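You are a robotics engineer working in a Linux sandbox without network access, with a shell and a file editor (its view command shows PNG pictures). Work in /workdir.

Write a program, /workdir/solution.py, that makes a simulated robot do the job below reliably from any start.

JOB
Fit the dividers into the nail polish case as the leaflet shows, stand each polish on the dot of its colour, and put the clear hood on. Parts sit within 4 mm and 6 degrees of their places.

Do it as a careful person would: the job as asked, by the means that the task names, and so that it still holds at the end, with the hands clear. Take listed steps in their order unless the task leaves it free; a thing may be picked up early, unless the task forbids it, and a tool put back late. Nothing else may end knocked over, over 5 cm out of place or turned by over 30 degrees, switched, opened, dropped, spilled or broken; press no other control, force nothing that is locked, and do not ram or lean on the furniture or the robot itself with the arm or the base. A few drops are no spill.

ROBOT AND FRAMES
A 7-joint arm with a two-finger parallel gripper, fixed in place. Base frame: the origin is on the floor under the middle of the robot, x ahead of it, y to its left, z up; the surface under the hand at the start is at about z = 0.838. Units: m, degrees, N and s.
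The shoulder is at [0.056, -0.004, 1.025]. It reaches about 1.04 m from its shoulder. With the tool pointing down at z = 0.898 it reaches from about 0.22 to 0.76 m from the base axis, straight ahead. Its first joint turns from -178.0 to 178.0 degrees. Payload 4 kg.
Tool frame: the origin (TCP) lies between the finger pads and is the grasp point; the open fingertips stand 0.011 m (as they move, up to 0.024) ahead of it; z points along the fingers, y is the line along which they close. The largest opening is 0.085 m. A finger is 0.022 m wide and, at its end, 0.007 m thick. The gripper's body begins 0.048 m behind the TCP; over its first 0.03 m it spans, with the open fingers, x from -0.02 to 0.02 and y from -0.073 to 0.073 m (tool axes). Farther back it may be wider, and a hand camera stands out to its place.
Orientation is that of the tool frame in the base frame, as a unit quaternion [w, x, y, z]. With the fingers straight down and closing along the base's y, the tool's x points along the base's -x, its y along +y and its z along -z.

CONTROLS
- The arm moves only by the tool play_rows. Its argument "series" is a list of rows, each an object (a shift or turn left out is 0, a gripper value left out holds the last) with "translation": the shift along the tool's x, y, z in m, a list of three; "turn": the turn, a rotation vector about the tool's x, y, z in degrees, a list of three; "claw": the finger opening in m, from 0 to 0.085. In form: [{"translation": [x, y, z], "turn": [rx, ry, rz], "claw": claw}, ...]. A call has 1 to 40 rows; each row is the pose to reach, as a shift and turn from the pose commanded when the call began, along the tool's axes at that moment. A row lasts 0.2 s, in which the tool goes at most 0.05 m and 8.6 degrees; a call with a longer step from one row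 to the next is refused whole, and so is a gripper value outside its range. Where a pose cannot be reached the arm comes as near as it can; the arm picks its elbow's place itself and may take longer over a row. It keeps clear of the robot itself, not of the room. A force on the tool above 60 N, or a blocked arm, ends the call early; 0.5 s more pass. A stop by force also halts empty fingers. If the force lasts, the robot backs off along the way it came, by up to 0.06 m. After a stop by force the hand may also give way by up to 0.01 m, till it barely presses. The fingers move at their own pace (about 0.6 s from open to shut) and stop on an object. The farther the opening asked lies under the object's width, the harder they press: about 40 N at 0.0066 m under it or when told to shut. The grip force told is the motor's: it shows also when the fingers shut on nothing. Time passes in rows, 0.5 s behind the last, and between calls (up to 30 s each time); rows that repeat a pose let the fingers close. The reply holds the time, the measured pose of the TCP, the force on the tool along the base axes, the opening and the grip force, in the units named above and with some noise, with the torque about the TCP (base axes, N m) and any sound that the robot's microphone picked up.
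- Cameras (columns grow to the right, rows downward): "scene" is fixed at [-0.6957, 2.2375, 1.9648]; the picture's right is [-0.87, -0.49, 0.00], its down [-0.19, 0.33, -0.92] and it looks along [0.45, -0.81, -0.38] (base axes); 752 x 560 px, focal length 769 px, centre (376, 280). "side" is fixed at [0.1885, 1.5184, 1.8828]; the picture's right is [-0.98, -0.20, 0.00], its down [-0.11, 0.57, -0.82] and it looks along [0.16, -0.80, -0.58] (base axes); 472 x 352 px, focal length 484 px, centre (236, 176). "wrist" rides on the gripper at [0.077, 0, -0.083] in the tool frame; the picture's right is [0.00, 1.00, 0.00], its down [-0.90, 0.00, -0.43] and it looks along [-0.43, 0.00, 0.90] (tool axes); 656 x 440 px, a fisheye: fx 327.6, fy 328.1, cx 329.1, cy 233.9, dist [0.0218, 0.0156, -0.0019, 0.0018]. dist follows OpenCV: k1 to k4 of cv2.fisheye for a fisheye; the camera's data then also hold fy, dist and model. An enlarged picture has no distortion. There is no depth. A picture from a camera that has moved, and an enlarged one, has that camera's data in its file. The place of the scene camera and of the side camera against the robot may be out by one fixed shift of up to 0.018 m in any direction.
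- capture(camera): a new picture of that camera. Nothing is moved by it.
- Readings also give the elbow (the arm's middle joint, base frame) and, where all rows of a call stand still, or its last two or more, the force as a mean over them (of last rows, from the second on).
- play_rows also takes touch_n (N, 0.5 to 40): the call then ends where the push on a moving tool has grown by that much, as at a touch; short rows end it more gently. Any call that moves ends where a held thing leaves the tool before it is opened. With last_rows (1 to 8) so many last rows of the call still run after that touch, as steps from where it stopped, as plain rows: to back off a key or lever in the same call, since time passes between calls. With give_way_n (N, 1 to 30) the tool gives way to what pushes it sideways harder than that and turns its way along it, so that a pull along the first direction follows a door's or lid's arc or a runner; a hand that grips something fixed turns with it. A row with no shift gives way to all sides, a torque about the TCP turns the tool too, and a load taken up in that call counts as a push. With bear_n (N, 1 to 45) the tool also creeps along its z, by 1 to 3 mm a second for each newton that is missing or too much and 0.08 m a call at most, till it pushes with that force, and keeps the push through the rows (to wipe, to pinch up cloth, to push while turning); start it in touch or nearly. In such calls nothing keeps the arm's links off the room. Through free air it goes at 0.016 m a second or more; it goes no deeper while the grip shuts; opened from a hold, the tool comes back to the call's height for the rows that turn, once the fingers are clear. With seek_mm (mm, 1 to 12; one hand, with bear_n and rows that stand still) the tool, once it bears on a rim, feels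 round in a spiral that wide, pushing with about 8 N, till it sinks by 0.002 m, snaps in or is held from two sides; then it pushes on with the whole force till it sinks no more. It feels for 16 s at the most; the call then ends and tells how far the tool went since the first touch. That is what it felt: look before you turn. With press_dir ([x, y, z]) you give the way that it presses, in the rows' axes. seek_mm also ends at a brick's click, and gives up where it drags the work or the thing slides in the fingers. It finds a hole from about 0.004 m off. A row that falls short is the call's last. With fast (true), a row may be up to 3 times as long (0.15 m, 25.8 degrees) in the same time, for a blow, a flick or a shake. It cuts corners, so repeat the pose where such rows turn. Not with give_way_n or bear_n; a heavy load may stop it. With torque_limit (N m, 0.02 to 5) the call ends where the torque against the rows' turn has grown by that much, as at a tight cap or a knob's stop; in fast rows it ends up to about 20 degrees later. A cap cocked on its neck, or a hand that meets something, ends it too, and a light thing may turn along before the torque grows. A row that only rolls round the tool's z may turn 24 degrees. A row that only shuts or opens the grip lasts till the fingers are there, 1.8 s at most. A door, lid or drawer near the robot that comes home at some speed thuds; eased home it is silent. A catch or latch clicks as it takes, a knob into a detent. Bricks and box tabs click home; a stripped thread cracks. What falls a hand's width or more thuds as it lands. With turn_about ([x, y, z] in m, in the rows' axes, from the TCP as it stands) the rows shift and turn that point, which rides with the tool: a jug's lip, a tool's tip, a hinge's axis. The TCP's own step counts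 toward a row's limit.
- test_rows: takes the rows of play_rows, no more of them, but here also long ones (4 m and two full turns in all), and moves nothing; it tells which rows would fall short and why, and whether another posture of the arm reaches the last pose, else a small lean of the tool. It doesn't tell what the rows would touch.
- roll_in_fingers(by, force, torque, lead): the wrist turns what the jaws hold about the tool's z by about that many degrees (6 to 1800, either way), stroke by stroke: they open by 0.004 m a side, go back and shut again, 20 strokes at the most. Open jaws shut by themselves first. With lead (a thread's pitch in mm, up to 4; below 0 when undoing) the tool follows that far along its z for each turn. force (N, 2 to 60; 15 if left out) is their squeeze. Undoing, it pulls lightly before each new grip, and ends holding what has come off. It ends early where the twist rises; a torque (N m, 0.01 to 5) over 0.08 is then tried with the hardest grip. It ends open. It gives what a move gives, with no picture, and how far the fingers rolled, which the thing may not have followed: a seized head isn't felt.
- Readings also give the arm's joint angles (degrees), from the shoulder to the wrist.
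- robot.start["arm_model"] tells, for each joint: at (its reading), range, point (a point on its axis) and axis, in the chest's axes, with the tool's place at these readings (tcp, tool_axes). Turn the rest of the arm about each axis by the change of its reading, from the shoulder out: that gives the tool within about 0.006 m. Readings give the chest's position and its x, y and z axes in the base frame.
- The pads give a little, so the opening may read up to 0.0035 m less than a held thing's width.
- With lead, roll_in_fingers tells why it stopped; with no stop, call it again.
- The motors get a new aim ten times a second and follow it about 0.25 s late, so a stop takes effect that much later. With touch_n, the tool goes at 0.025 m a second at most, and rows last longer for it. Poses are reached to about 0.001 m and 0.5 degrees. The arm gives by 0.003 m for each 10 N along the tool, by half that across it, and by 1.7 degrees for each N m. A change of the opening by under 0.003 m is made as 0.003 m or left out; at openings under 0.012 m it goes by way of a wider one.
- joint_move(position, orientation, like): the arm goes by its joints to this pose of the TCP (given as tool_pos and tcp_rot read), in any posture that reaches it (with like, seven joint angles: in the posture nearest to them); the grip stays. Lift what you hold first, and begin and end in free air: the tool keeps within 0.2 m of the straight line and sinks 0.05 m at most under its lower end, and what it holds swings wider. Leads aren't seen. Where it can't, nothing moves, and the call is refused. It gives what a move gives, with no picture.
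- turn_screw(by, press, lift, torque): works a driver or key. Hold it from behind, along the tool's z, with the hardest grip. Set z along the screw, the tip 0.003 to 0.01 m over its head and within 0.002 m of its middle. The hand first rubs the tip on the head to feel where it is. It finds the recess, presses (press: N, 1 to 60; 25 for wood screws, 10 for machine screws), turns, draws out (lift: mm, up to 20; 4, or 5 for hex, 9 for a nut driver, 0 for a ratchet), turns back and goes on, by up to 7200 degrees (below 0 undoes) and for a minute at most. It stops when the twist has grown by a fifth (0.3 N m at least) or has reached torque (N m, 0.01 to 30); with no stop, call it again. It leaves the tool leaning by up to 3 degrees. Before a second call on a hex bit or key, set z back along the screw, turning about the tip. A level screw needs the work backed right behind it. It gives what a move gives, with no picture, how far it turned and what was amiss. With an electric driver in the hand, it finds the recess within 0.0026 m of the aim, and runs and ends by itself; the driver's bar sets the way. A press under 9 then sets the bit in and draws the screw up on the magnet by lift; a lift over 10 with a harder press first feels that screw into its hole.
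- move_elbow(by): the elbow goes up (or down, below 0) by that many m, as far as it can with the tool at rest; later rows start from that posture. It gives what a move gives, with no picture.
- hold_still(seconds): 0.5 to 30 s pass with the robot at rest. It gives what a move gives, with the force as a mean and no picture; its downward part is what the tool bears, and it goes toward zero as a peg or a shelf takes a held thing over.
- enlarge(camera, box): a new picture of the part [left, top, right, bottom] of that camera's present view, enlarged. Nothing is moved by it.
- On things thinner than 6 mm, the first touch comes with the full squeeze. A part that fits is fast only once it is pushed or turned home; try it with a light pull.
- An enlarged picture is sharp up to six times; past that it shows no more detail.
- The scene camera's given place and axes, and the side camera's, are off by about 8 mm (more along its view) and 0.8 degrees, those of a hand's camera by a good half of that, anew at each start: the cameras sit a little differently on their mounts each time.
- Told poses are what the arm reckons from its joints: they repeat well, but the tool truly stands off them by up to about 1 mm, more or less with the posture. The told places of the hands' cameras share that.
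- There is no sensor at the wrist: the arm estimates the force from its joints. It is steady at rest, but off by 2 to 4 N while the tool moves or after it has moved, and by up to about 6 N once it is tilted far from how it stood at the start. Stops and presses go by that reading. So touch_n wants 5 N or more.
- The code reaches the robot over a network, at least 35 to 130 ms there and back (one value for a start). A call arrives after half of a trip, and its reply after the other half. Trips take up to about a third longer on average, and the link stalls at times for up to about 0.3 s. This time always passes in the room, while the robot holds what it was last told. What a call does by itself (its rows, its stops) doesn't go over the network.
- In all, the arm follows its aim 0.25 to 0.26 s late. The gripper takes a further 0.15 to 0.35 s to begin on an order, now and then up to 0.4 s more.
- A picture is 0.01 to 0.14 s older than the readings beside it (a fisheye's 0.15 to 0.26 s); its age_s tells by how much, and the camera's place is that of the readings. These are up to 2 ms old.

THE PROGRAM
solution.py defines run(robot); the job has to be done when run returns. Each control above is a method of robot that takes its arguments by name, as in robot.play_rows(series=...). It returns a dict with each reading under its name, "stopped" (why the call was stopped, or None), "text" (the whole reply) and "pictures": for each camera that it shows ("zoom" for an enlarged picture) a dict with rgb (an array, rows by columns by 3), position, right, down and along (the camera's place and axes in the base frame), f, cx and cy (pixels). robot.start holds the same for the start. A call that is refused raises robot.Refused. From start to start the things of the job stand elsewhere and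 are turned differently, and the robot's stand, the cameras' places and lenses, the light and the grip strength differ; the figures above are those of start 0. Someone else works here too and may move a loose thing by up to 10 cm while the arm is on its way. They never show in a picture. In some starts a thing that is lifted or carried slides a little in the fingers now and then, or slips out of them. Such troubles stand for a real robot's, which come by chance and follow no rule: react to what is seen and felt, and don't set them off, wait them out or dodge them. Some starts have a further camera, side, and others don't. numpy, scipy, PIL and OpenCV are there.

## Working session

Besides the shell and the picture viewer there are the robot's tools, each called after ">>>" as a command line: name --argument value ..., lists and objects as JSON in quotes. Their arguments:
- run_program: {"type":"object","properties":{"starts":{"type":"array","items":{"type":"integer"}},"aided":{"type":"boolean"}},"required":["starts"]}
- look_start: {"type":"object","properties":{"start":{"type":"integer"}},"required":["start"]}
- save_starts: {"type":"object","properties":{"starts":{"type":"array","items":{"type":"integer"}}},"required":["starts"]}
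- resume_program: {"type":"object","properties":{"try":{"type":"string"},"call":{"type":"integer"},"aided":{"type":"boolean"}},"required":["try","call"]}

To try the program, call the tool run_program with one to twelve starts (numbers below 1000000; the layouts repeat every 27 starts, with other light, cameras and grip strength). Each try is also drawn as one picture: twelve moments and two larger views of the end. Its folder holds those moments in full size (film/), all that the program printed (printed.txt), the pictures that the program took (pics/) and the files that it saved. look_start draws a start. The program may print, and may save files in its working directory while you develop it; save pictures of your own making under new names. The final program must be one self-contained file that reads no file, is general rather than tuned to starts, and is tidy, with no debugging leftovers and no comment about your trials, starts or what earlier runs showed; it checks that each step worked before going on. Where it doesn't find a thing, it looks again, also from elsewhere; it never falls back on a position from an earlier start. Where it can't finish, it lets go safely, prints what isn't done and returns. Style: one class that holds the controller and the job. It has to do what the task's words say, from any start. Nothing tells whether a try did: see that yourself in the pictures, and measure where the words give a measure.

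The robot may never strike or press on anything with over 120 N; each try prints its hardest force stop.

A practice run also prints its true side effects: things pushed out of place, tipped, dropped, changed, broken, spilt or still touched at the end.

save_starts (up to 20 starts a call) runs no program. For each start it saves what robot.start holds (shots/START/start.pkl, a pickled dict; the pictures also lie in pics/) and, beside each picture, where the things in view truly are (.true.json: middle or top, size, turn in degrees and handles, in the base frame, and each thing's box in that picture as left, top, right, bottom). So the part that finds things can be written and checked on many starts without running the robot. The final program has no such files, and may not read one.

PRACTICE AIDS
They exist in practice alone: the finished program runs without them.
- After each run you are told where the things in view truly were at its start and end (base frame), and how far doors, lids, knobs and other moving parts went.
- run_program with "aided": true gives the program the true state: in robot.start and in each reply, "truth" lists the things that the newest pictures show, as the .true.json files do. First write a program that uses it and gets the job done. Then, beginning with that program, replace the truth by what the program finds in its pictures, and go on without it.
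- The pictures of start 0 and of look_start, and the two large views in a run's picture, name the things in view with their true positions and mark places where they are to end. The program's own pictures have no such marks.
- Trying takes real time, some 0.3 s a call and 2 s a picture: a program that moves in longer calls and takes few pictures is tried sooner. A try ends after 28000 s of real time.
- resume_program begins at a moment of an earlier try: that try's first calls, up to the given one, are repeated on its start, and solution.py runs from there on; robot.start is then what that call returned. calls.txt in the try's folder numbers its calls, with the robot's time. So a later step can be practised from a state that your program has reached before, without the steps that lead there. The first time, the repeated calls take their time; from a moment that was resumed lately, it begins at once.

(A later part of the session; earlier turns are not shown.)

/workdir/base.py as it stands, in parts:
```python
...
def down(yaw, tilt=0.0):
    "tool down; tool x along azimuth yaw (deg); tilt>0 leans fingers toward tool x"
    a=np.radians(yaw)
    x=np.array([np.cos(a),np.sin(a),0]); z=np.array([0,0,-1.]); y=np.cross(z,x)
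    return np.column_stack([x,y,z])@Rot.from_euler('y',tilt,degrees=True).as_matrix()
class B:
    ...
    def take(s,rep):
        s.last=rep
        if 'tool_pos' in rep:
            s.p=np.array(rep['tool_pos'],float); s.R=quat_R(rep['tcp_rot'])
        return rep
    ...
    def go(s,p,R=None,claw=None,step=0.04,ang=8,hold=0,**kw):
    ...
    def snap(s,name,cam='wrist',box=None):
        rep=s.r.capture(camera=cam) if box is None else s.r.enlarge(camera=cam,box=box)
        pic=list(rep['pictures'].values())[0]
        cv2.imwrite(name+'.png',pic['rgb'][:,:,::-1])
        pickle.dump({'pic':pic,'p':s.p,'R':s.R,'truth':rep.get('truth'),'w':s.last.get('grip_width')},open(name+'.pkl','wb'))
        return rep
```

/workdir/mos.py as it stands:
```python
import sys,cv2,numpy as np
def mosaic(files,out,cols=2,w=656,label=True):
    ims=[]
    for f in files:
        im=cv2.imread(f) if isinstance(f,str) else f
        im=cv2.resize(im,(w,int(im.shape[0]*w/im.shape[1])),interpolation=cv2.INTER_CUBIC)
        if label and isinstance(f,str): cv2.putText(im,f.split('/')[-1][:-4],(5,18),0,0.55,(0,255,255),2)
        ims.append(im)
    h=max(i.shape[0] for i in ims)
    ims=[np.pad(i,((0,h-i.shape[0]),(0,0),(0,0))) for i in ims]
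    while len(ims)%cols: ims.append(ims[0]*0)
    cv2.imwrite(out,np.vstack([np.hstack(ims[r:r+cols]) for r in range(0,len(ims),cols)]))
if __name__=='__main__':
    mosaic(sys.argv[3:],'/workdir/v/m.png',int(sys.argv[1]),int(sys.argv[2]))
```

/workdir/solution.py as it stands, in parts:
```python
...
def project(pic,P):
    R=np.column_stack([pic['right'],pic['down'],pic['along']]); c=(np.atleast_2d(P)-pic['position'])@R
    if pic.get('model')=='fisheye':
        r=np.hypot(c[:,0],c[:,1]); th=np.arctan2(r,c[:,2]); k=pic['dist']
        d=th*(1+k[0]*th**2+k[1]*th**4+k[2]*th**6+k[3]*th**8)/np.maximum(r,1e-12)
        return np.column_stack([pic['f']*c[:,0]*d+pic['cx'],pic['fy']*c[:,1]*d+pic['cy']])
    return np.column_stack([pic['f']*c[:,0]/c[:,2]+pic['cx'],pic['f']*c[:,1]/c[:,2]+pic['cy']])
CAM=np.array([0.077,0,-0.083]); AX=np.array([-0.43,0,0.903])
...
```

View /workdir/v/m.png

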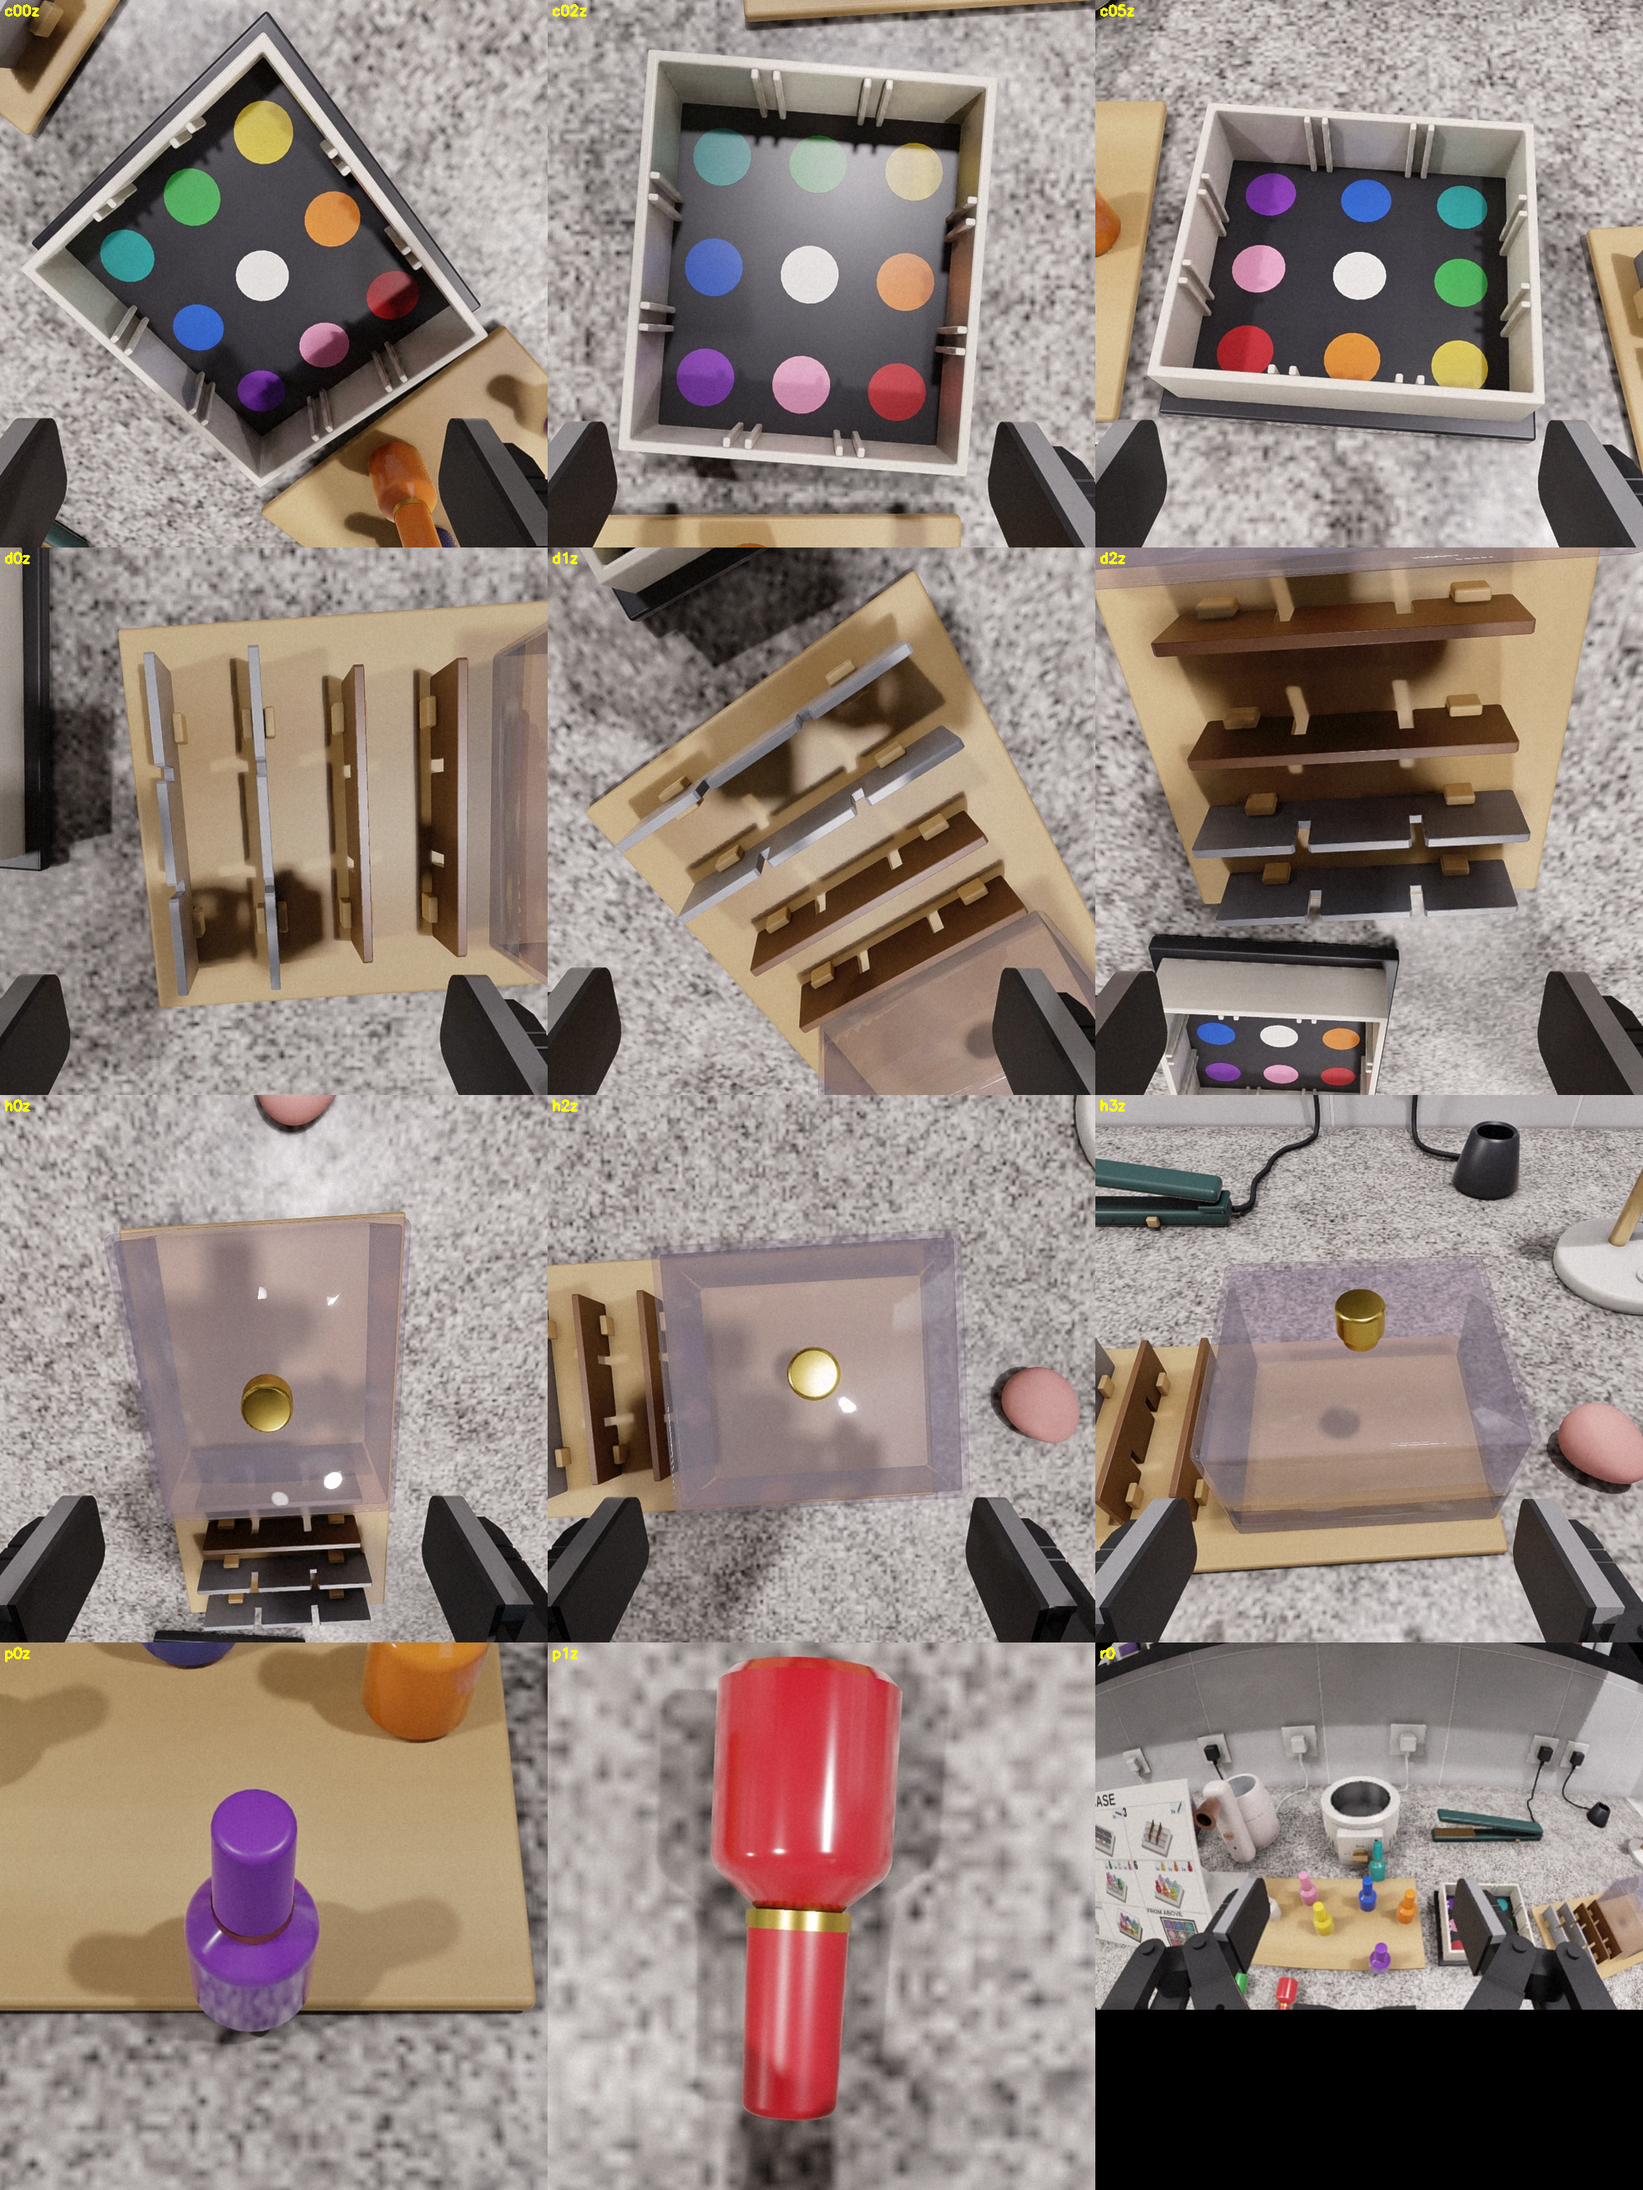

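```bash
cd /workdir/runs/005_start8; python3 ../../mos.py 3 600 gs85.png gs25.png gt.png g40.png g25.png g0.png
```

```text
(no output)
```

View /workdir/v/m.png

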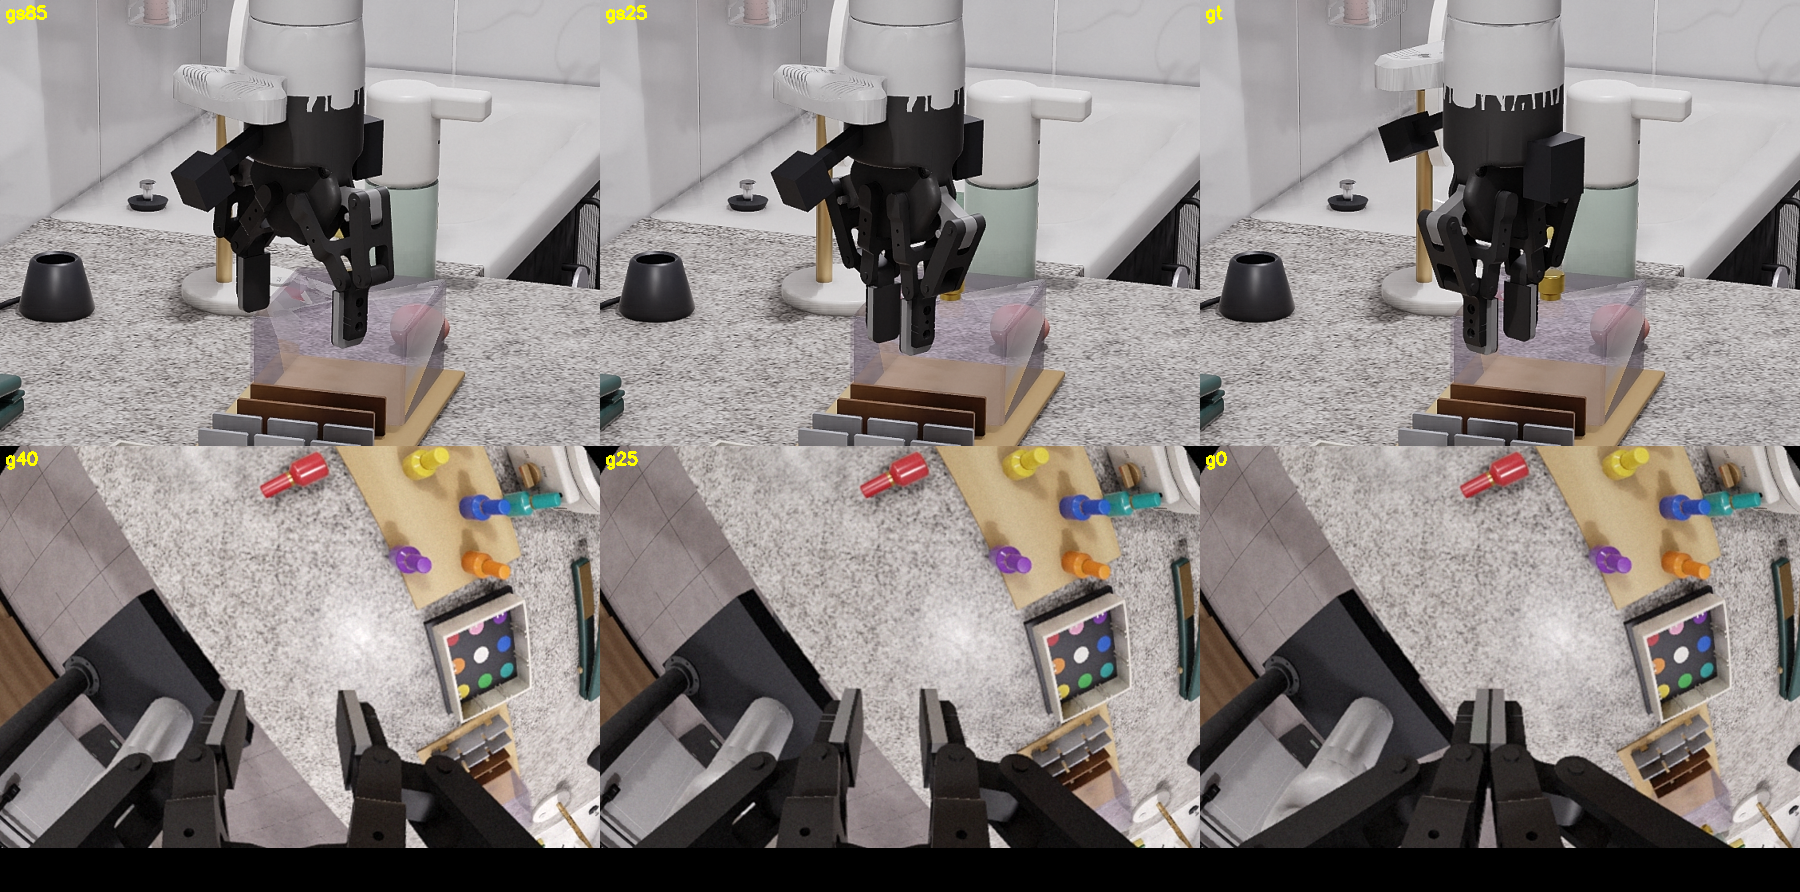

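```bash
cd /workdir; cat > geo.py <<'E'
import numpy as np, cv2, pickle
from scipy.spatial.transform import Rotation as Rot
from scipy.optimize import least_squares
from scipy.ndimage import map_coordinates
class V:
    def __init__(s,f):
        d=pickle.load(open(f,'rb')); p=d['pic']; s.d=d; s.pic=p; s.rgb=p['rgb']; s.name=f
        R=np.column_stack([p['right'],p['down'],p['along']]); u,_,vt=np.linalg.svd(R); s.R0=u@vt; s.p0=np.array(p['position'])
        s.set(np.zeros(6)); s.img=cv2.GaussianBlur(s.rgb.astype(np.float32),(0,0),0.8); s.fs=1.0
    def set(s,h):
        s.R=s.R0@Rot.from_rotvec(h[:3]).as_matrix(); s.p=s.p0+s.R0@h[3:6]
    def proj(s,P):
        pic=s.pic; c=(np.atleast_2d(P)-s.p)@s.R
        if pic.get('model')=='fisheye':
            r=np.hypot(c[:,0],c[:,1]); th=np.arctan2(r,c[:,2]); k=pic['dist']
            d=th*(1+k[0]*th**2+k[1]*th**4+k[2]*th**6+k[3]*th**8)/np.maximum(r,1e-12)*s.fs
            return np.column_stack([pic['f']*c[:,0]*d+pic['cx'],pic['fy']*c[:,1]*d+pic['cy']])
        return np.column_stack([s.fs*pic['f']*c[:,0]/c[:,2]+pic['cx'],s.fs*pic['f']*c[:,1]/c[:,2]+pic['cy']])
    def at(s,uv):
        sh=uv.shape[:-1]; uv=uv.reshape(-1,2)
        return np.stack([map_coordinates(s.img[:,:,k],[uv[:,1],uv[:,0]],order=1,mode='nearest') for k in range(3)],-1).reshape(*sh,3)
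    def ortho(s,o,ex,ey,w,h,res):
        X,Y=np.meshgrid((np.arange(w)-(w-1)/2)*res,(np.arange(h)-(h-1)/2)*res)
        uv=s.proj(o+X.reshape(-1,1)*ex+Y.reshape(-1,1)*ey).reshape(h,w,2).astype(np.float32)
        return cv2.remap(s.rgb,uv[...,0],uv[...,1],cv2.INTER_CUBIC)
def rz(a): return Rot.from_euler('z',a).as_matrix()
E
cat > m1.py <<'E'
from geo import *
import sys
def dots(c,n=24):
    a=np.arange(n)*2*np.pi/n; P=[];C=[]
    for i in (-1,0,1):
        for j in (-1,0,1):
            o=np.array([i*c[4],j*c[5],0]); P.append(o+c[6]*np.column_stack([np.cos(a),np.sin(a),0*a])); C.append(np.tile(o,(n,1)))
    R=rz(c[3]); return np.vstack(P)@R.T+c[:3], np.vstack(C)@R.T+c[:3]
def edges(v,c,rng):
    P,C=dots(c); u=v.proj(P); n=u-v.proj(C); L=np.linalg.norm(n,axis=1,keepdims=True); n/=L
    t=np.linspace(-1,1,81)[None,:]*L*rng
    I=v.at(u[:,None]+n[:,None]*t[...,None]).max(-1); g=-(I[:,2:]-I[:,:-2]); k=g[:,1:-1].argmax(1)+1; r=np.arange(len(k))
    a,b,cc=g[r,k-1],g[r,k],g[r,k+1]; off=0.5*(a-cc)/np.minimum(a-2*b+cc,-1e-6)
    return u+n*((k+1+off-40)/40*L[:,0]*rng)[:,None], n
for suf in ('z',''):
  vs=[V(f'runs/005_start8/c{i:02d}{suf}.pkl') for i in range(11)]
  x=np.r_[0,0,0,0,0,0, 0.584,-0.093,0.846,np.radians(-95),0.045,0.039,0.011,0,0,0]
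  for rng in (0.9,0.6,0.3,0.15):
    for v in vs: v.set(x[:6])
    E=[edges(v,x[6:],rng) for v in vs]
    def res(x):
        P,_=dots(x[6:]); o=[]
        for v,(e,n) in zip(vs,E):
            v.set(x[:6]); o.append(((v.proj(P)+x[14:16]*0-e)*n).sum(1))
        return np.concatenate(o)
    r=least_squares(res,x,loss='cauchy',f_scale=1.0,x_scale=1e-3); x=r.x
  print(suf,'rot',np.degrees(x[:3]).round(3),'t',(x[3:6]*1e3).round(2),'case',(x[6:9]*1e3).round(2),np.degrees(x[9]).round(2),(x[10:13]*1e3).round(2),np.median(abs(r.fun)))
  if suf: np.save('x8.npy',x); per=[]
  for v,(e,n) in zip(vs,E):
    def res1(c):
        P,_=dots(np.r_[c,x[10:13]]); return ((v.proj(P)-e)*n).sum(1)
    r=least_squares(res1,x[6:10],loss='cauchy',f_scale=0.5,x_scale=1e-3); d=r.x-x[6:10]
    if suf: per.append(r.x)
    print('   ',(d[:3]*1e3).round(2),np.degrees(d[3]).round(2),np.median(abs(r.fun)).round(2))
  if suf: np.save('per8.npy',per)
E
python3 m1.py
```

```text
z rot [ 0.194  0.311 -0.553] t [ 3.97  4.28 -1.26] case [584.41 -93.39 850.27] -94.1 [46.05 40.04 12.05] 0.35243906699077965
    [-0.22  0.03 -0.08] 0.04 0.18
    [-0.08  0.01 -0.11] -0.03 0.13
    [-0.   -0.2   0.36] 0.07 0.17
    [ 0.05 -0.06 -0.1 ] -0.02 0.13
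    [ 0.13  0.1  -0.06] -0.03 0.14
    [-0.1   0.42  0.5 ] 0.04 0.17
    [-0.11  0.15 -0.21] 0.04 0.13
    [-0.16 -0.1   0.12] -0.02 0.18
    [ 0.27 -0.16  0.19] -0.05 0.17
    [-0.07 -0.15 -0.3 ] -0.01 0.17
    [0.13 0.13 0.11] -0.05 0.16
 rot [ 0.041  0.441 -0.693] t [ 3.89  3.95 -0.42] case [584.4  -93.42 850.36] -93.97 [45.81 39.87 12.02] 0.2910653430063904
    [-0.22  0.12  0.09] 0.05 0.24
    [-0.06 -0.06  0.04] -0.05 0.21
    [-0.01 -0.28  0.37] 0.09 0.2
    [-0.04 -0.13 -0.17] -0.02 0.23
    [0.18 0.13 0.07] -0.05 0.21
    [-0.23  0.51  0.7 ] 0.0 0.25
    [-0.15  0.1  -0.33] 0.0 0.2
    [-0.17 -0.04 -0.27] -0.03 0.27
    [ 0.22 -0.16  0.04] -0.05 0.19
    [-0.06 -0.25 -0.07] 0.02 0.23
    [0.12 0.09 0.03] 0.03 0.19
```

```bash
cd /workdir/runs/005_start8; python3 ../../mos.py 2 984 r0.png r1.png r2.png r3.png
```

```text
(no output)
```

View /workdir/v/m.png

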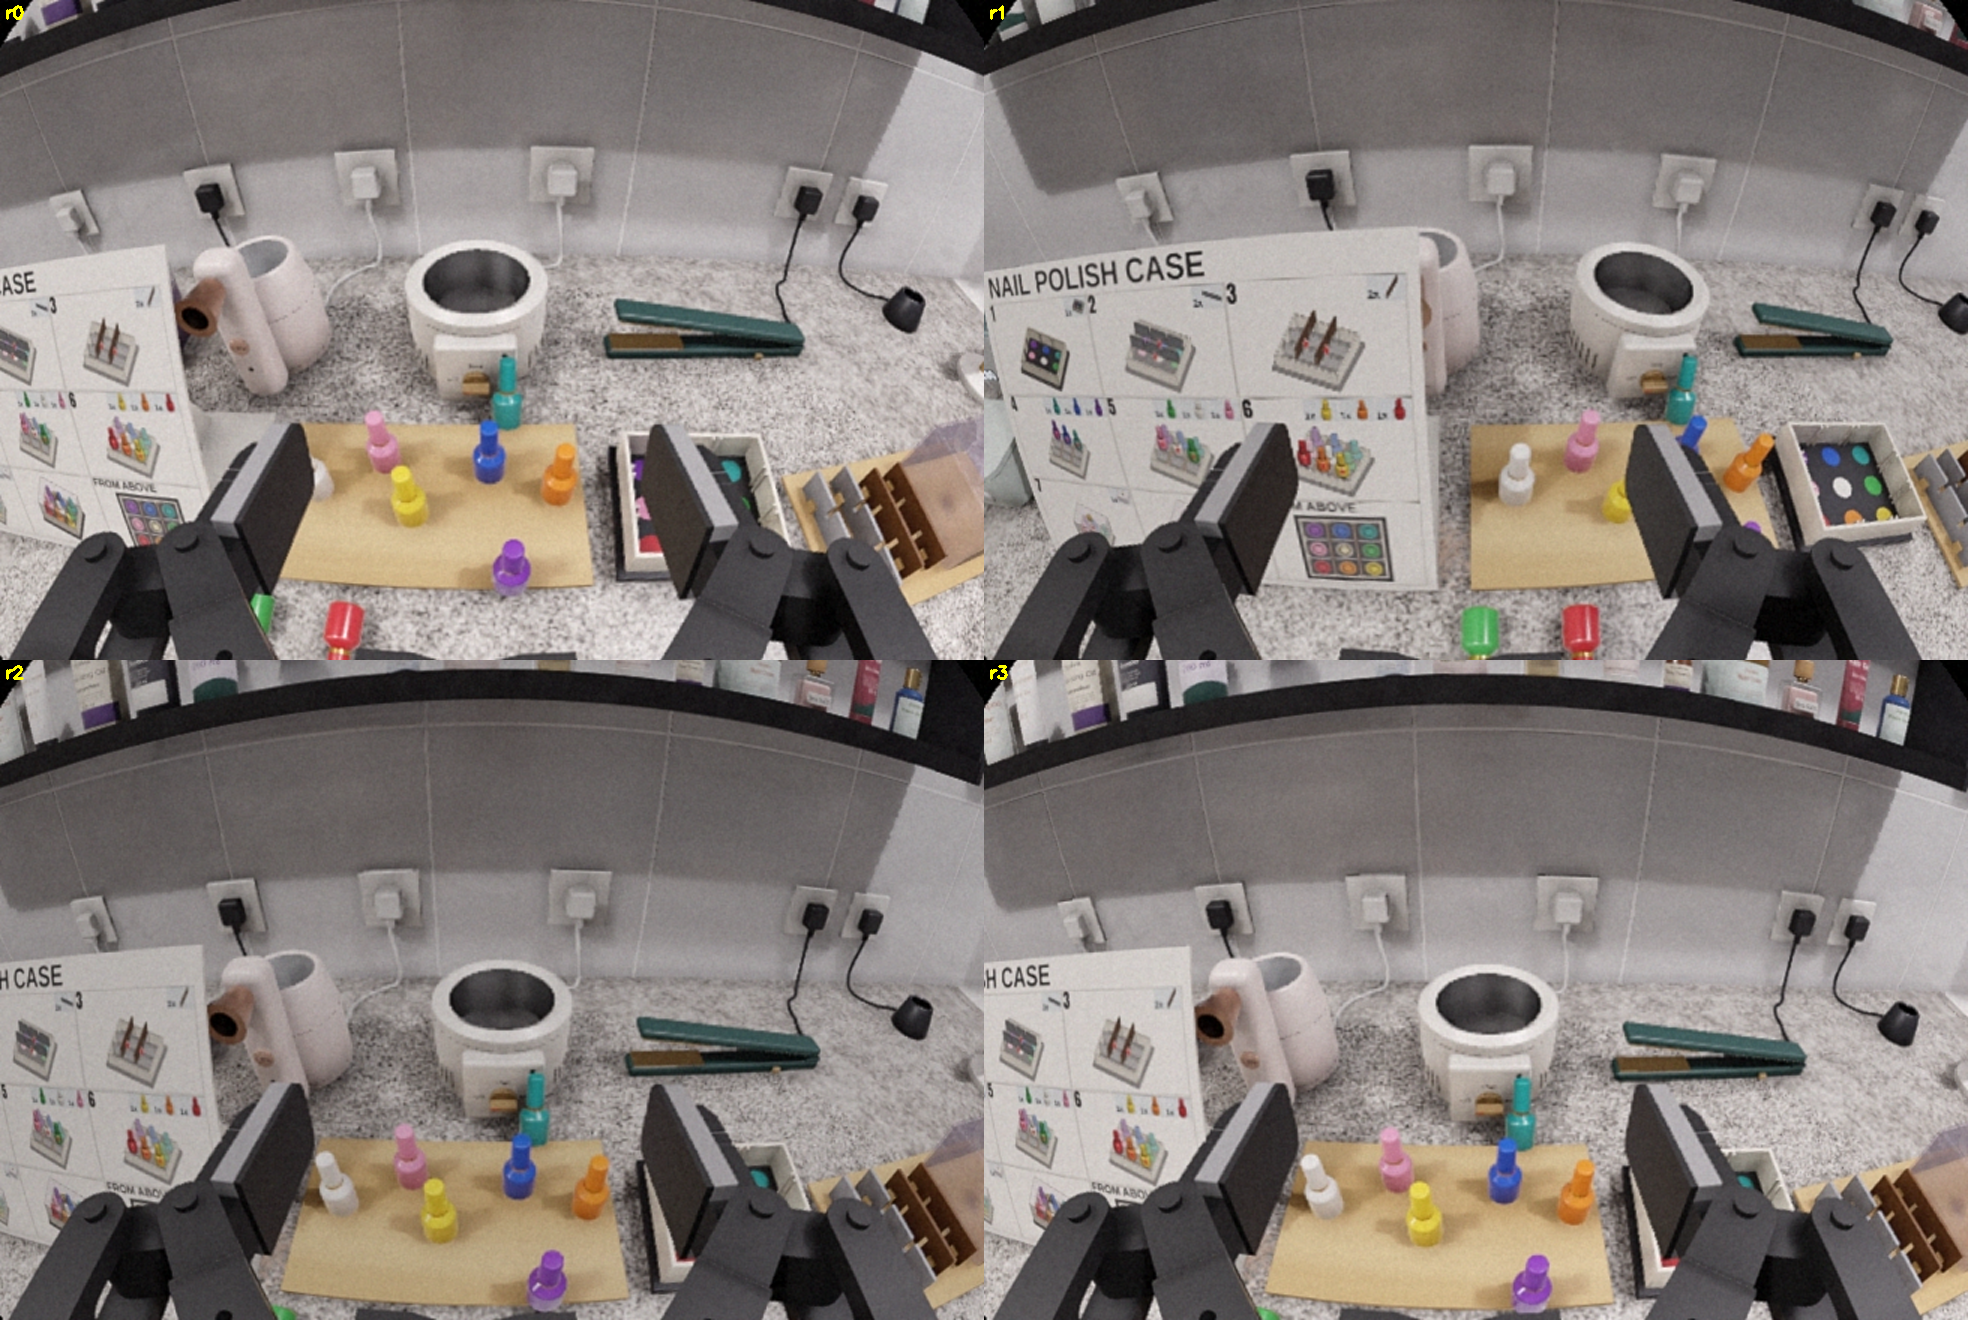

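```bash
cd /workdir; cat >> geo.py <<'E'
def ray(v,uv):
    pic=v.pic; uv=np.atleast_2d(uv).astype(float)
    if pic.get('model')=='fisheye':
        x=(uv[:,0]-pic['cx'])/pic['f']; y=(uv[:,1]-pic['cy'])/pic['fy']; d=np.hypot(x,y); th=d.copy(); k=pic['dist']
        for _ in range(10): th=d/(1+k[0]*th**2+k[1]*th**4+k[2]*th**6+k[3]*th**8)
        c=np.column_stack([x/d*np.sin(th),y/d*np.sin(th),np.cos(th)])
    else:
        c=np.column_stack([(uv[:,0]-pic['cx'])/pic['f'],(uv[:,1]-pic['cy'])/pic['f'],np.ones(len(uv))]); c/=np.linalg.norm(c,axis=1,keepdims=True)
    return c@v.R.T
def tri(*obs):
    A=np.zeros((3,3));b=np.zeros(3)
    for v,uv in obs:
        d=ray(v,uv)[0]; M=np.eye(3)-np.outer(d,d); A+=M; b+=M@v.p
    return np.linalg.solve(A,b)
E
cat > m2.py <<'E'
from geo import *
x=np.load('x8.npy'); per=np.load('per8.npy')
r=[V(f'runs/005_start8/r{i}.pkl') for i in range(4)]
for v in r: v.set(x[:6])
f=lambda a,b:np.array([a%984,b%660])/1.5
for n,a,b in [('leaf top right',(165,246),(1418,227)),('steamer top',(215,250),(1428,238)),('wax back rim',(477,243),(1640,246)),('wax front rim',(477,330),(1645,326)),('socket',(531,148),(1663,155)),('wall foot',(620,254),(1745,260))]:
    print(n,tri((r[0],f(*a)),(r[1],f(*b))).round(3))
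print('shelf',tri((r[0],f(850,10)),(r[1],f(1960,35))).round(3))
for v,uv in ((r[2],f(500,672)),(r[2],f(500,700)),(r[0],f(80,28)),(r[1],f(1060,32))):
    d=ray(v,uv)[0]; print('ray',v.p.round(3),[(v.p+d*(X-v.p[0])/d[0]).round(3) for X in (.8,.85,.9,.98)])
ims=[]
for i,z in ((2,0.884),(6,0.884)):
    v=V(f'runs/005_start8/c{i:02d}z.pkl'); v.set(x[:6]); c=per[i]; R=rz(c[3])
    im=v.ortho(np.array([c[0],c[1],c[2]+z-0.85]),R[:,0],-R[:,1],1001,901,0.00016)[:,:,::-1].copy()
    for k in range(-8,9):
        cv2.line(im,(int(500+k*62.5),440),(int(500+k*62.5),460),(0,255,255),1); cv2.line(im,(490,int(450+k*62.5)),(510,int(450+k*62.5)),(0,255,255),1)
    ims.append(im)
cv2.imwrite('v/m.png',np.hstack(ims))
E
python3 m2.py
```

```text
leaf top right [0.66  0.331 1.088]
steamer top [0.719 0.331 1.044]
wax back rim [0.846 0.11  0.96 ]
wax front rim [0.774 0.109 0.901]
socket [0.998 0.044 1.011]
wall foot [ 0.892 -0.064  0.92 ]
shelf [ 0.883 -0.266  1.266]
ray [0.382 0.121 1.24 ] [array([0.8  , 0.117, 1.255]), array([0.85 , 0.116, 1.257]), array([0.9  , 0.115, 1.259]), array([0.98 , 0.115, 1.262])]
ray [0.382 0.121 1.24 ] [array([0.8  , 0.116, 1.232]), array([0.85 , 0.116, 1.231]), array([0.9  , 0.115, 1.231]), array([0.98 , 0.114, 1.229])]
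ray [0.394 0.096 1.249] [array([0.8  , 0.466, 1.246]), array([0.85 , 0.511, 1.246]), array([0.9  , 0.557, 1.246]), array([0.98 , 0.63 , 1.245])]
ray [0.395 0.296 1.249] [array([0.8  , 0.67 , 1.244]), array([0.85 , 0.717, 1.243]), array([0.9  , 0.763, 1.242]), array([0.98 , 0.837, 1.241])]
```

View /workdir/v/m.png

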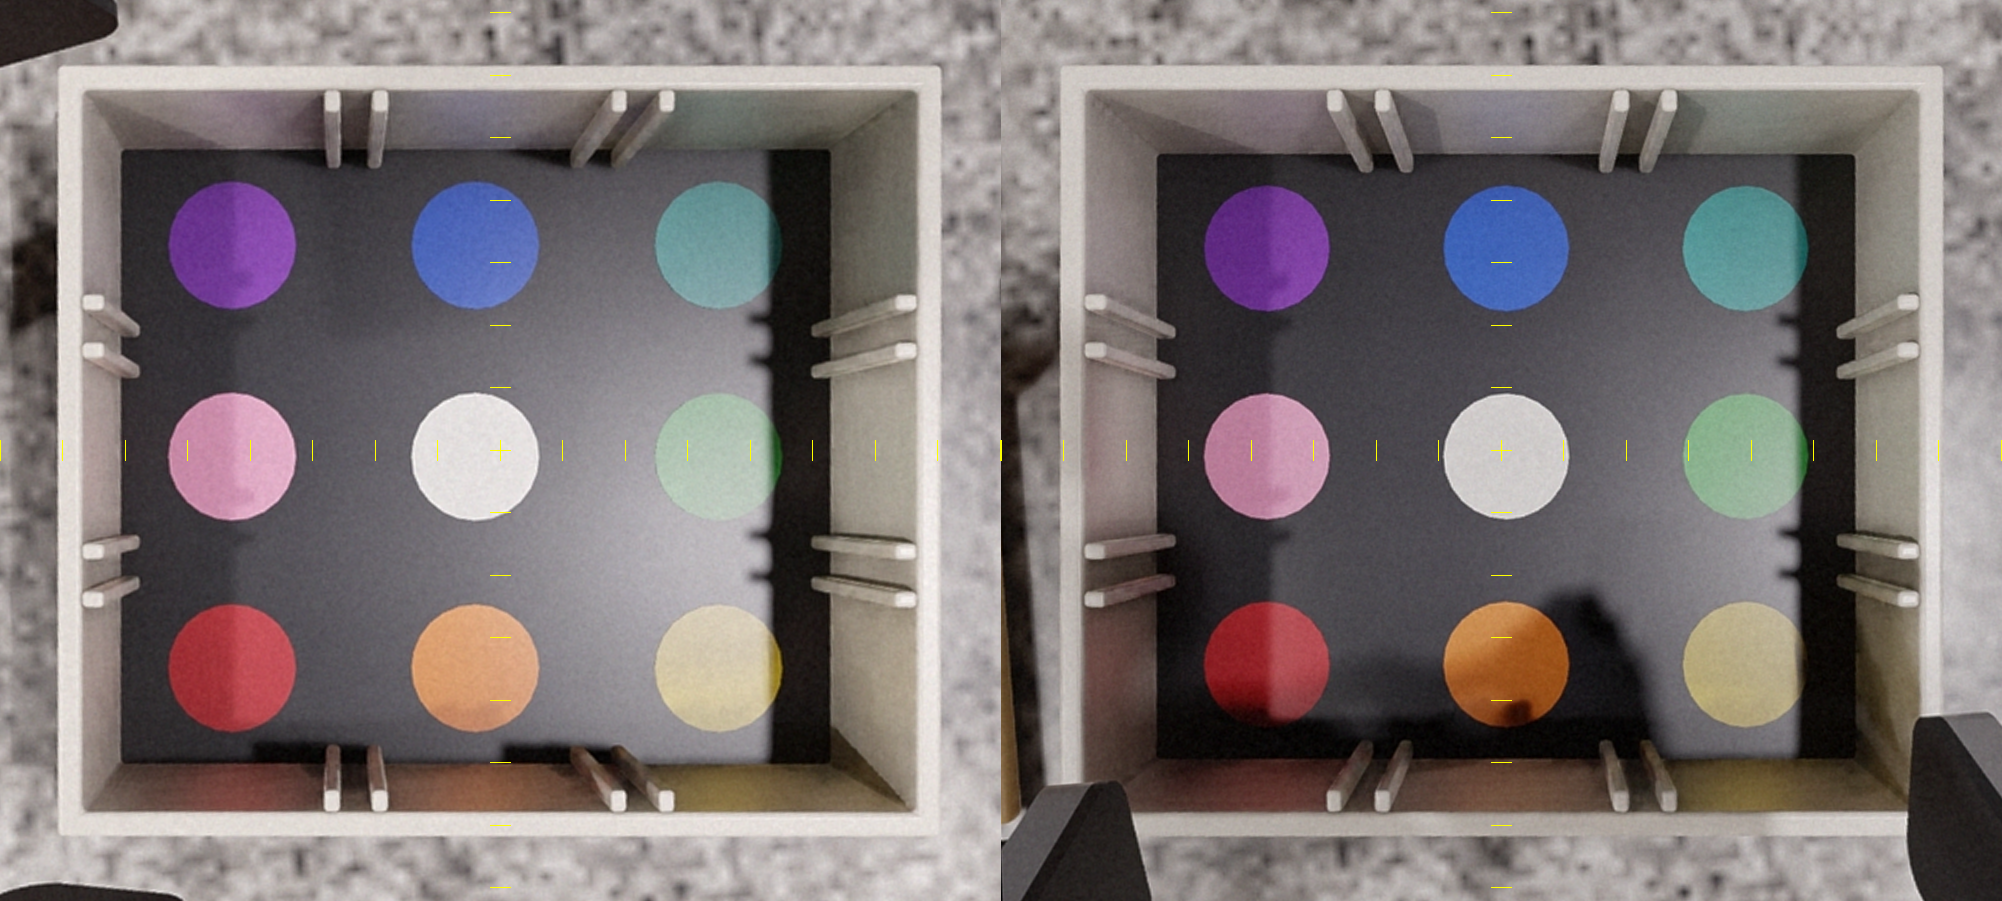

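```bash
cd /workdir; python3 - <<'E'
s=open('body.py').read()
open('base.py','a').write(s[:s.index('def run')])
E
cat > body.py <<'E'
def run(robot):
    b=B(robot)
    T={}
    for t in robot.start['truth']: T.setdefault(t['name'],[]).append(t)
    def pose(P,yaw,tilt,d,up=6,side=0):
        R=down(yaw,tilt)
        a=R@Rot.from_euler('yx',[up,side],degrees=True).apply(AX)
        return np.array(P)-a*d-R@CAM,R
    def look(name,P,yaw,tilt,d,half=None,up=6,side=0,box=None):
        b.go(*pose(P,yaw,tilt,d,up,side),hold=2)
        r=b.snap(name)
        if half:
            u=project(r['pictures']['wrist'],np.array(P))[0]
            b.snap(name+'z','wrist',box or [int(max(0,u[0]-half)),int(max(0,u[1]-half)),int(min(656,u[0]+half)),int(min(440,u[1]+half))])
    c=np.array(T['nail polish case'][0]['centre']); c[2]=0.85
    q=Rot.from_matrix(down(0,10)).as_quat()
    import time
    r=robot.joint_move(position=[0.45,-0.1,1.15],orientation=[q[3],q[0],q[1],q[2]],like=[-14,10,0,80,0,80,14]); b.take(r); print(r['text']); print(r.get('truth') and len(r['truth']))
    r=robot.test_rows(series=[{'translation':[0.1,0,0]},{'translation':[0.4,0,0]},{'translation':[0.,0,0],'turn':[0,0,-170]}]); print(r)
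    r=robot.test_rows(series=[{'translation':[0.1,0,0]}]); print(r)
    for i,(yaw,tilt,d,up,side) in enumerate([(-90,10,.24,6,0),(-90,10,.28,18,22),(0,10,.28,18,-22),(0,25,.28,18,22),(0,25,.20,6,0),(90,10,.28,18,-22),(90,0,.24,6,0),(90,25,.28,18,15)]):
        look('c%02d'%i,c,yaw,tilt,d,115,up,side)
    b.snap('zA','wrist',[300,60,400,160]); b.snap('zB','wrist',[100,0,556,300]); b.snap('zC','wrist',[0,0,656,440])
    for d in ([.0003,0,0],[.0003,0,0],[-.0003,0,0],[0,.0003,0],[0,-.0002,0],[0,.001,0],[0,0,-.001],[0,0,.0003]):
        b.go(b.p+d)
    r=robot.hold_still(seconds=1); print(r['text'])
    for k in range(3): b.go(b.p+[0,0,-.01],step=.002)
    d=np.array(T['long grey divider'][0]['centre'])
    b.go([0.5,-0.1,1.05],down(45))
    look('d0',d,20,15,.17,150)
    look('d1',d,4,0,.17,150,side=25)
    look('d2',d,4,0,.17,150,side=-25)
    b.go([0.5,-0.1,1.05],down(-45))
    look('d3',d,-86,55,.17,150)
    look('d4',d+[0,-.08,0],-86,45,.2,150)
    b.go([0.5,-0.1,1.1],down(-45))
E
cat base.py body.py > solution.py
```

```text
(no output)
```

>>> run_program --starts '[8]' --aided true

```text
start 8: the program ran to its end; ended at 60 s after 60 calls; force stops 0; side effects: none; picture: runs/006_start8/film.png
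truly, at the start (base frame, m): nail polish case middle [0.584, -0.093, 0.861], turned -95.0 degrees; long grey divider middle [0.528, -0.227, 0.863], turned 4.0 degrees; short brown divider middle [0.533, -0.303, 0.863], turned 4.0 degrees; long grey divider middle [0.531, -0.265, 0.863], turned 4.0 degrees; short brown divider middle [0.536, -0.341, 0.863], turned 4.0 degrees; blue nail polish middle [0.634, 0.097, 0.882], turned -160.0 degrees; yellow nail polish middle [0.589, 0.166, 0.882], turned -91.0 degrees; pink nail polish middle [0.644, 0.196, 0.882], turned -62.0 degrees; teal nail polish middle [0.703, 0.079, 0.88], turned 174.0 degrees; red nail polish middle [0.462, 0.214, 0.852], turned 86.0 degrees; white nail polish middle [0.611, 0.259, 0.882], turned -45.0 degrees; purple nail polish middle [0.527, 0.08, 0.882], turned 11.0 degrees; orange nail polish middle [0.61, 0.035, 0.882], turned -90.0 degrees; green nail polish middle [0.464, 0.293, 0.852], turned -91.0 degrees; clear hood middle [0.542, -0.441, 0.898], turned -86.0 degrees; divider board middle [0.537, -0.363, 0.848], turned -86.0 degrees
truly, at the end (base frame, m): nail polish case middle [0.584, -0.096, 0.861], turned -94.0 degrees; long grey divider middle [0.528, -0.227, 0.863], turned 4.0 degrees; short brown divider middle [0.533, -0.303, 0.863], turned 4.0 degrees; long grey divider middle [0.531, -0.265, 0.863], turned 4.0 degrees; short brown divider middle [0.536, -0.341, 0.863], turned 4.0 degrees; blue nail polish middle [0.634, 0.097, 0.882], turned -160.0 degrees; yellow nail polish middle [0.589, 0.166, 0.882], turned -91.0 degrees; pink nail polish middle [0.644, 0.196, 0.882], turned -62.0 degrees; teal nail polish middle [0.703, 0.079, 0.88], turned 174.0 degrees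; red nail polish middle [0.462, 0.214, 0.852], turned 86.0 degrees; white nail polish middle [0.611, 0.259, 0.882], turned -45.0 degrees; purple nail polish middle [0.527, 0.08, 0.882], turned 11.0 degrees; orange nail polish middle [0.61, 0.035, 0.882], turned -90.0 degrees; green nail polish middle [0.464, 0.293, 0.852], turned -91.0 degrees; clear hood middle [0.542, -0.441, 0.898], turned -86.0 degrees; divider board middle [0.537, -0.363, 0.848], turned -86.0 degrees
truly, parts that move: wax warmer dial turns from 0 (shut) to 180 (open) degrees: 0 at the start, 0 to 0 on the way, 0 at the end; straightener jaw turns from 0 (shut) to 8 (open) degrees: 8 at the start, 8 to 8 on the way, 8 at the end
 []
go [ 0.6561 -0.2069  1.0005] err mm [ 0.  -0.4 -0. ] deg [0. 0. 0.] F [1.5, -1.1, -0.3] w 0.0852 0.0 q [-30.8, 66.0, -16.2, 9.3, -8.9, 115.5, 109.7] t 35.3 []
go [ 0.6561 -0.2073  1.0008] err mm [ 0.   0.2 -0.4] deg [0. 0. 0.] F [1.6, -1.1, -0.4] w 0.0852 0.0 q [-30.7, 66.0, -16.2, 9.3, -8.9, 115.5, 109.6] t 36.0 []
t: 37.6
tool_pos: [0.6561, -0.2071, 1.0004]
tcp_rot: [-0.154, 0.689, 0.691, 0.152]
contact_force: [1.6, -1.1, -0.4]
mean force: [1.58, -1.11, -0.4]
torque: [0.34, 0.37, 0.22]
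grip_width: 0.0852
grip_force: 0.0
joint angles: [-30.7, 66.0, -16.2, 9.3, -8.9, 115.5, 109.6]
elbow: [0.3869, -0.201, 1.1981]
chest position: [-0.0001, -0.0001, 1.0248]
chest axes: [[1.0, 0.0, 0.0], [0.0, 1.0, 0.0], [0.0, 0.0, 1.0]]
go [ 0.6561 -0.2071  0.9904] err mm [ 0.  -0.3  0.4] deg [0. 0. 0.] F [1.5, 0.3, -0.2] w 0.0852 0.0 q [-31.4, 64.7, -16.2, 14.3, -8.8, 112.1, 110.5] t 39.3 []
go [ 0.6561 -0.2074  0.9808] err mm [ 0.7  0.1 -0.6] deg [0. 0. 0.] F [-0.1, 0.1, -0.1] w 0.0852 0.0 q [-31.8, 64.1, -16.3, 17.7, -8.6, 109.4, 111.1] t 41.1 []
go [ 0.6568 -0.2073  0.9702] err mm [ 0.1 -0.3  0.4] deg [0. 0. 0.] F [-0.6, 0.3, 0.3] w 0.0852 0.0 q [-32.1, 63.7, -16.3, 20.3, -8.5, 107.2, 111.7] t 42.8 []
go [ 0.5  -0.1   1.05] err mm [-0.6 -0.1 -0.5] deg [-0.06 -0.15 -0.33] F [0.4, -0.3, -3.1] w 0.0852 0.2 q [-16.1, 19.9, -4.5, 81.6, 1.6, 78.5, 56.3] t 45.0 []
go [ 0.4907 -0.2406  0.9324] err mm [0.7 0.1 0.9] deg [0.09 0.19 0.24] F [1.0, 0.5, -1.1] w 0.0852 0.1 q [-37.6, 25.9, -0.7, 97.1, -15.9, 50.1, 66.6] t 46.9 []
go [ 0.5124 -0.296   0.9253] err mm [-0.2  0.8  0. ] deg [-0.12  0.11  0.01] F [0.5, 0.7, -0.7] w 0.0852 0.0 q [-27.6, 36.9, 9.9, 77.2, -6.4, 66.5, 42.1] t 48.6 []
go [ 0.503  -0.1608  0.9253] err mm [ 0.3 -0.3 -0.3] deg [-0.11 -0.    0.01] F [1.8, -0.4, -0.9] w 0.0852 0.0 q [-13.2, 28.5, 10.3, 92.4, -5.5, 59.6, 29.1] t 50.5 []
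go [ 0.5  -0.1   1.05] err mm [-0.4 -0.6  0. ] deg [ 0.23 -0.34 -0.03] F [-0.7, -0.7, -0.8] w 0.0852 0.1 q [1.0, 19.9, 20.8, 82.3, -7.4, 78.9, -24.9] t 52.6 []
go [ 0.5228 -0.1522  0.8907] err mm [-0.9  0.5  0.1] deg [-0.2   0.17  0.02] F [0.3, -1.4, -1.3] w 0.0852 0.1 q [46.4, 54.8, 54.9, 105.8, 20.9, 39.6, -108.6] t 55.4 []
go [ 0.5223 -0.2252  0.9304] err mm [-0.2 -0.9 -0.1] deg [0.32 0.2  0.05] F [0.7, 1.2, -2.3] w 0.0852 0.0 q [31.4, 41.1, 51.0, 104.4, 21.0, 37.6, -93.1] t 57.1 []
go [ 0.5 -0.1  1.1] err mm [0.  1.2 0.1] deg [-0.09 -0.21  0.23] F [0.8, 0.0, 0.1] w 0.0852 0.1 q [4.4, 19.4, 25.8, 74.3, -8.3, 87.9, -24.5] t 59.5 []
```

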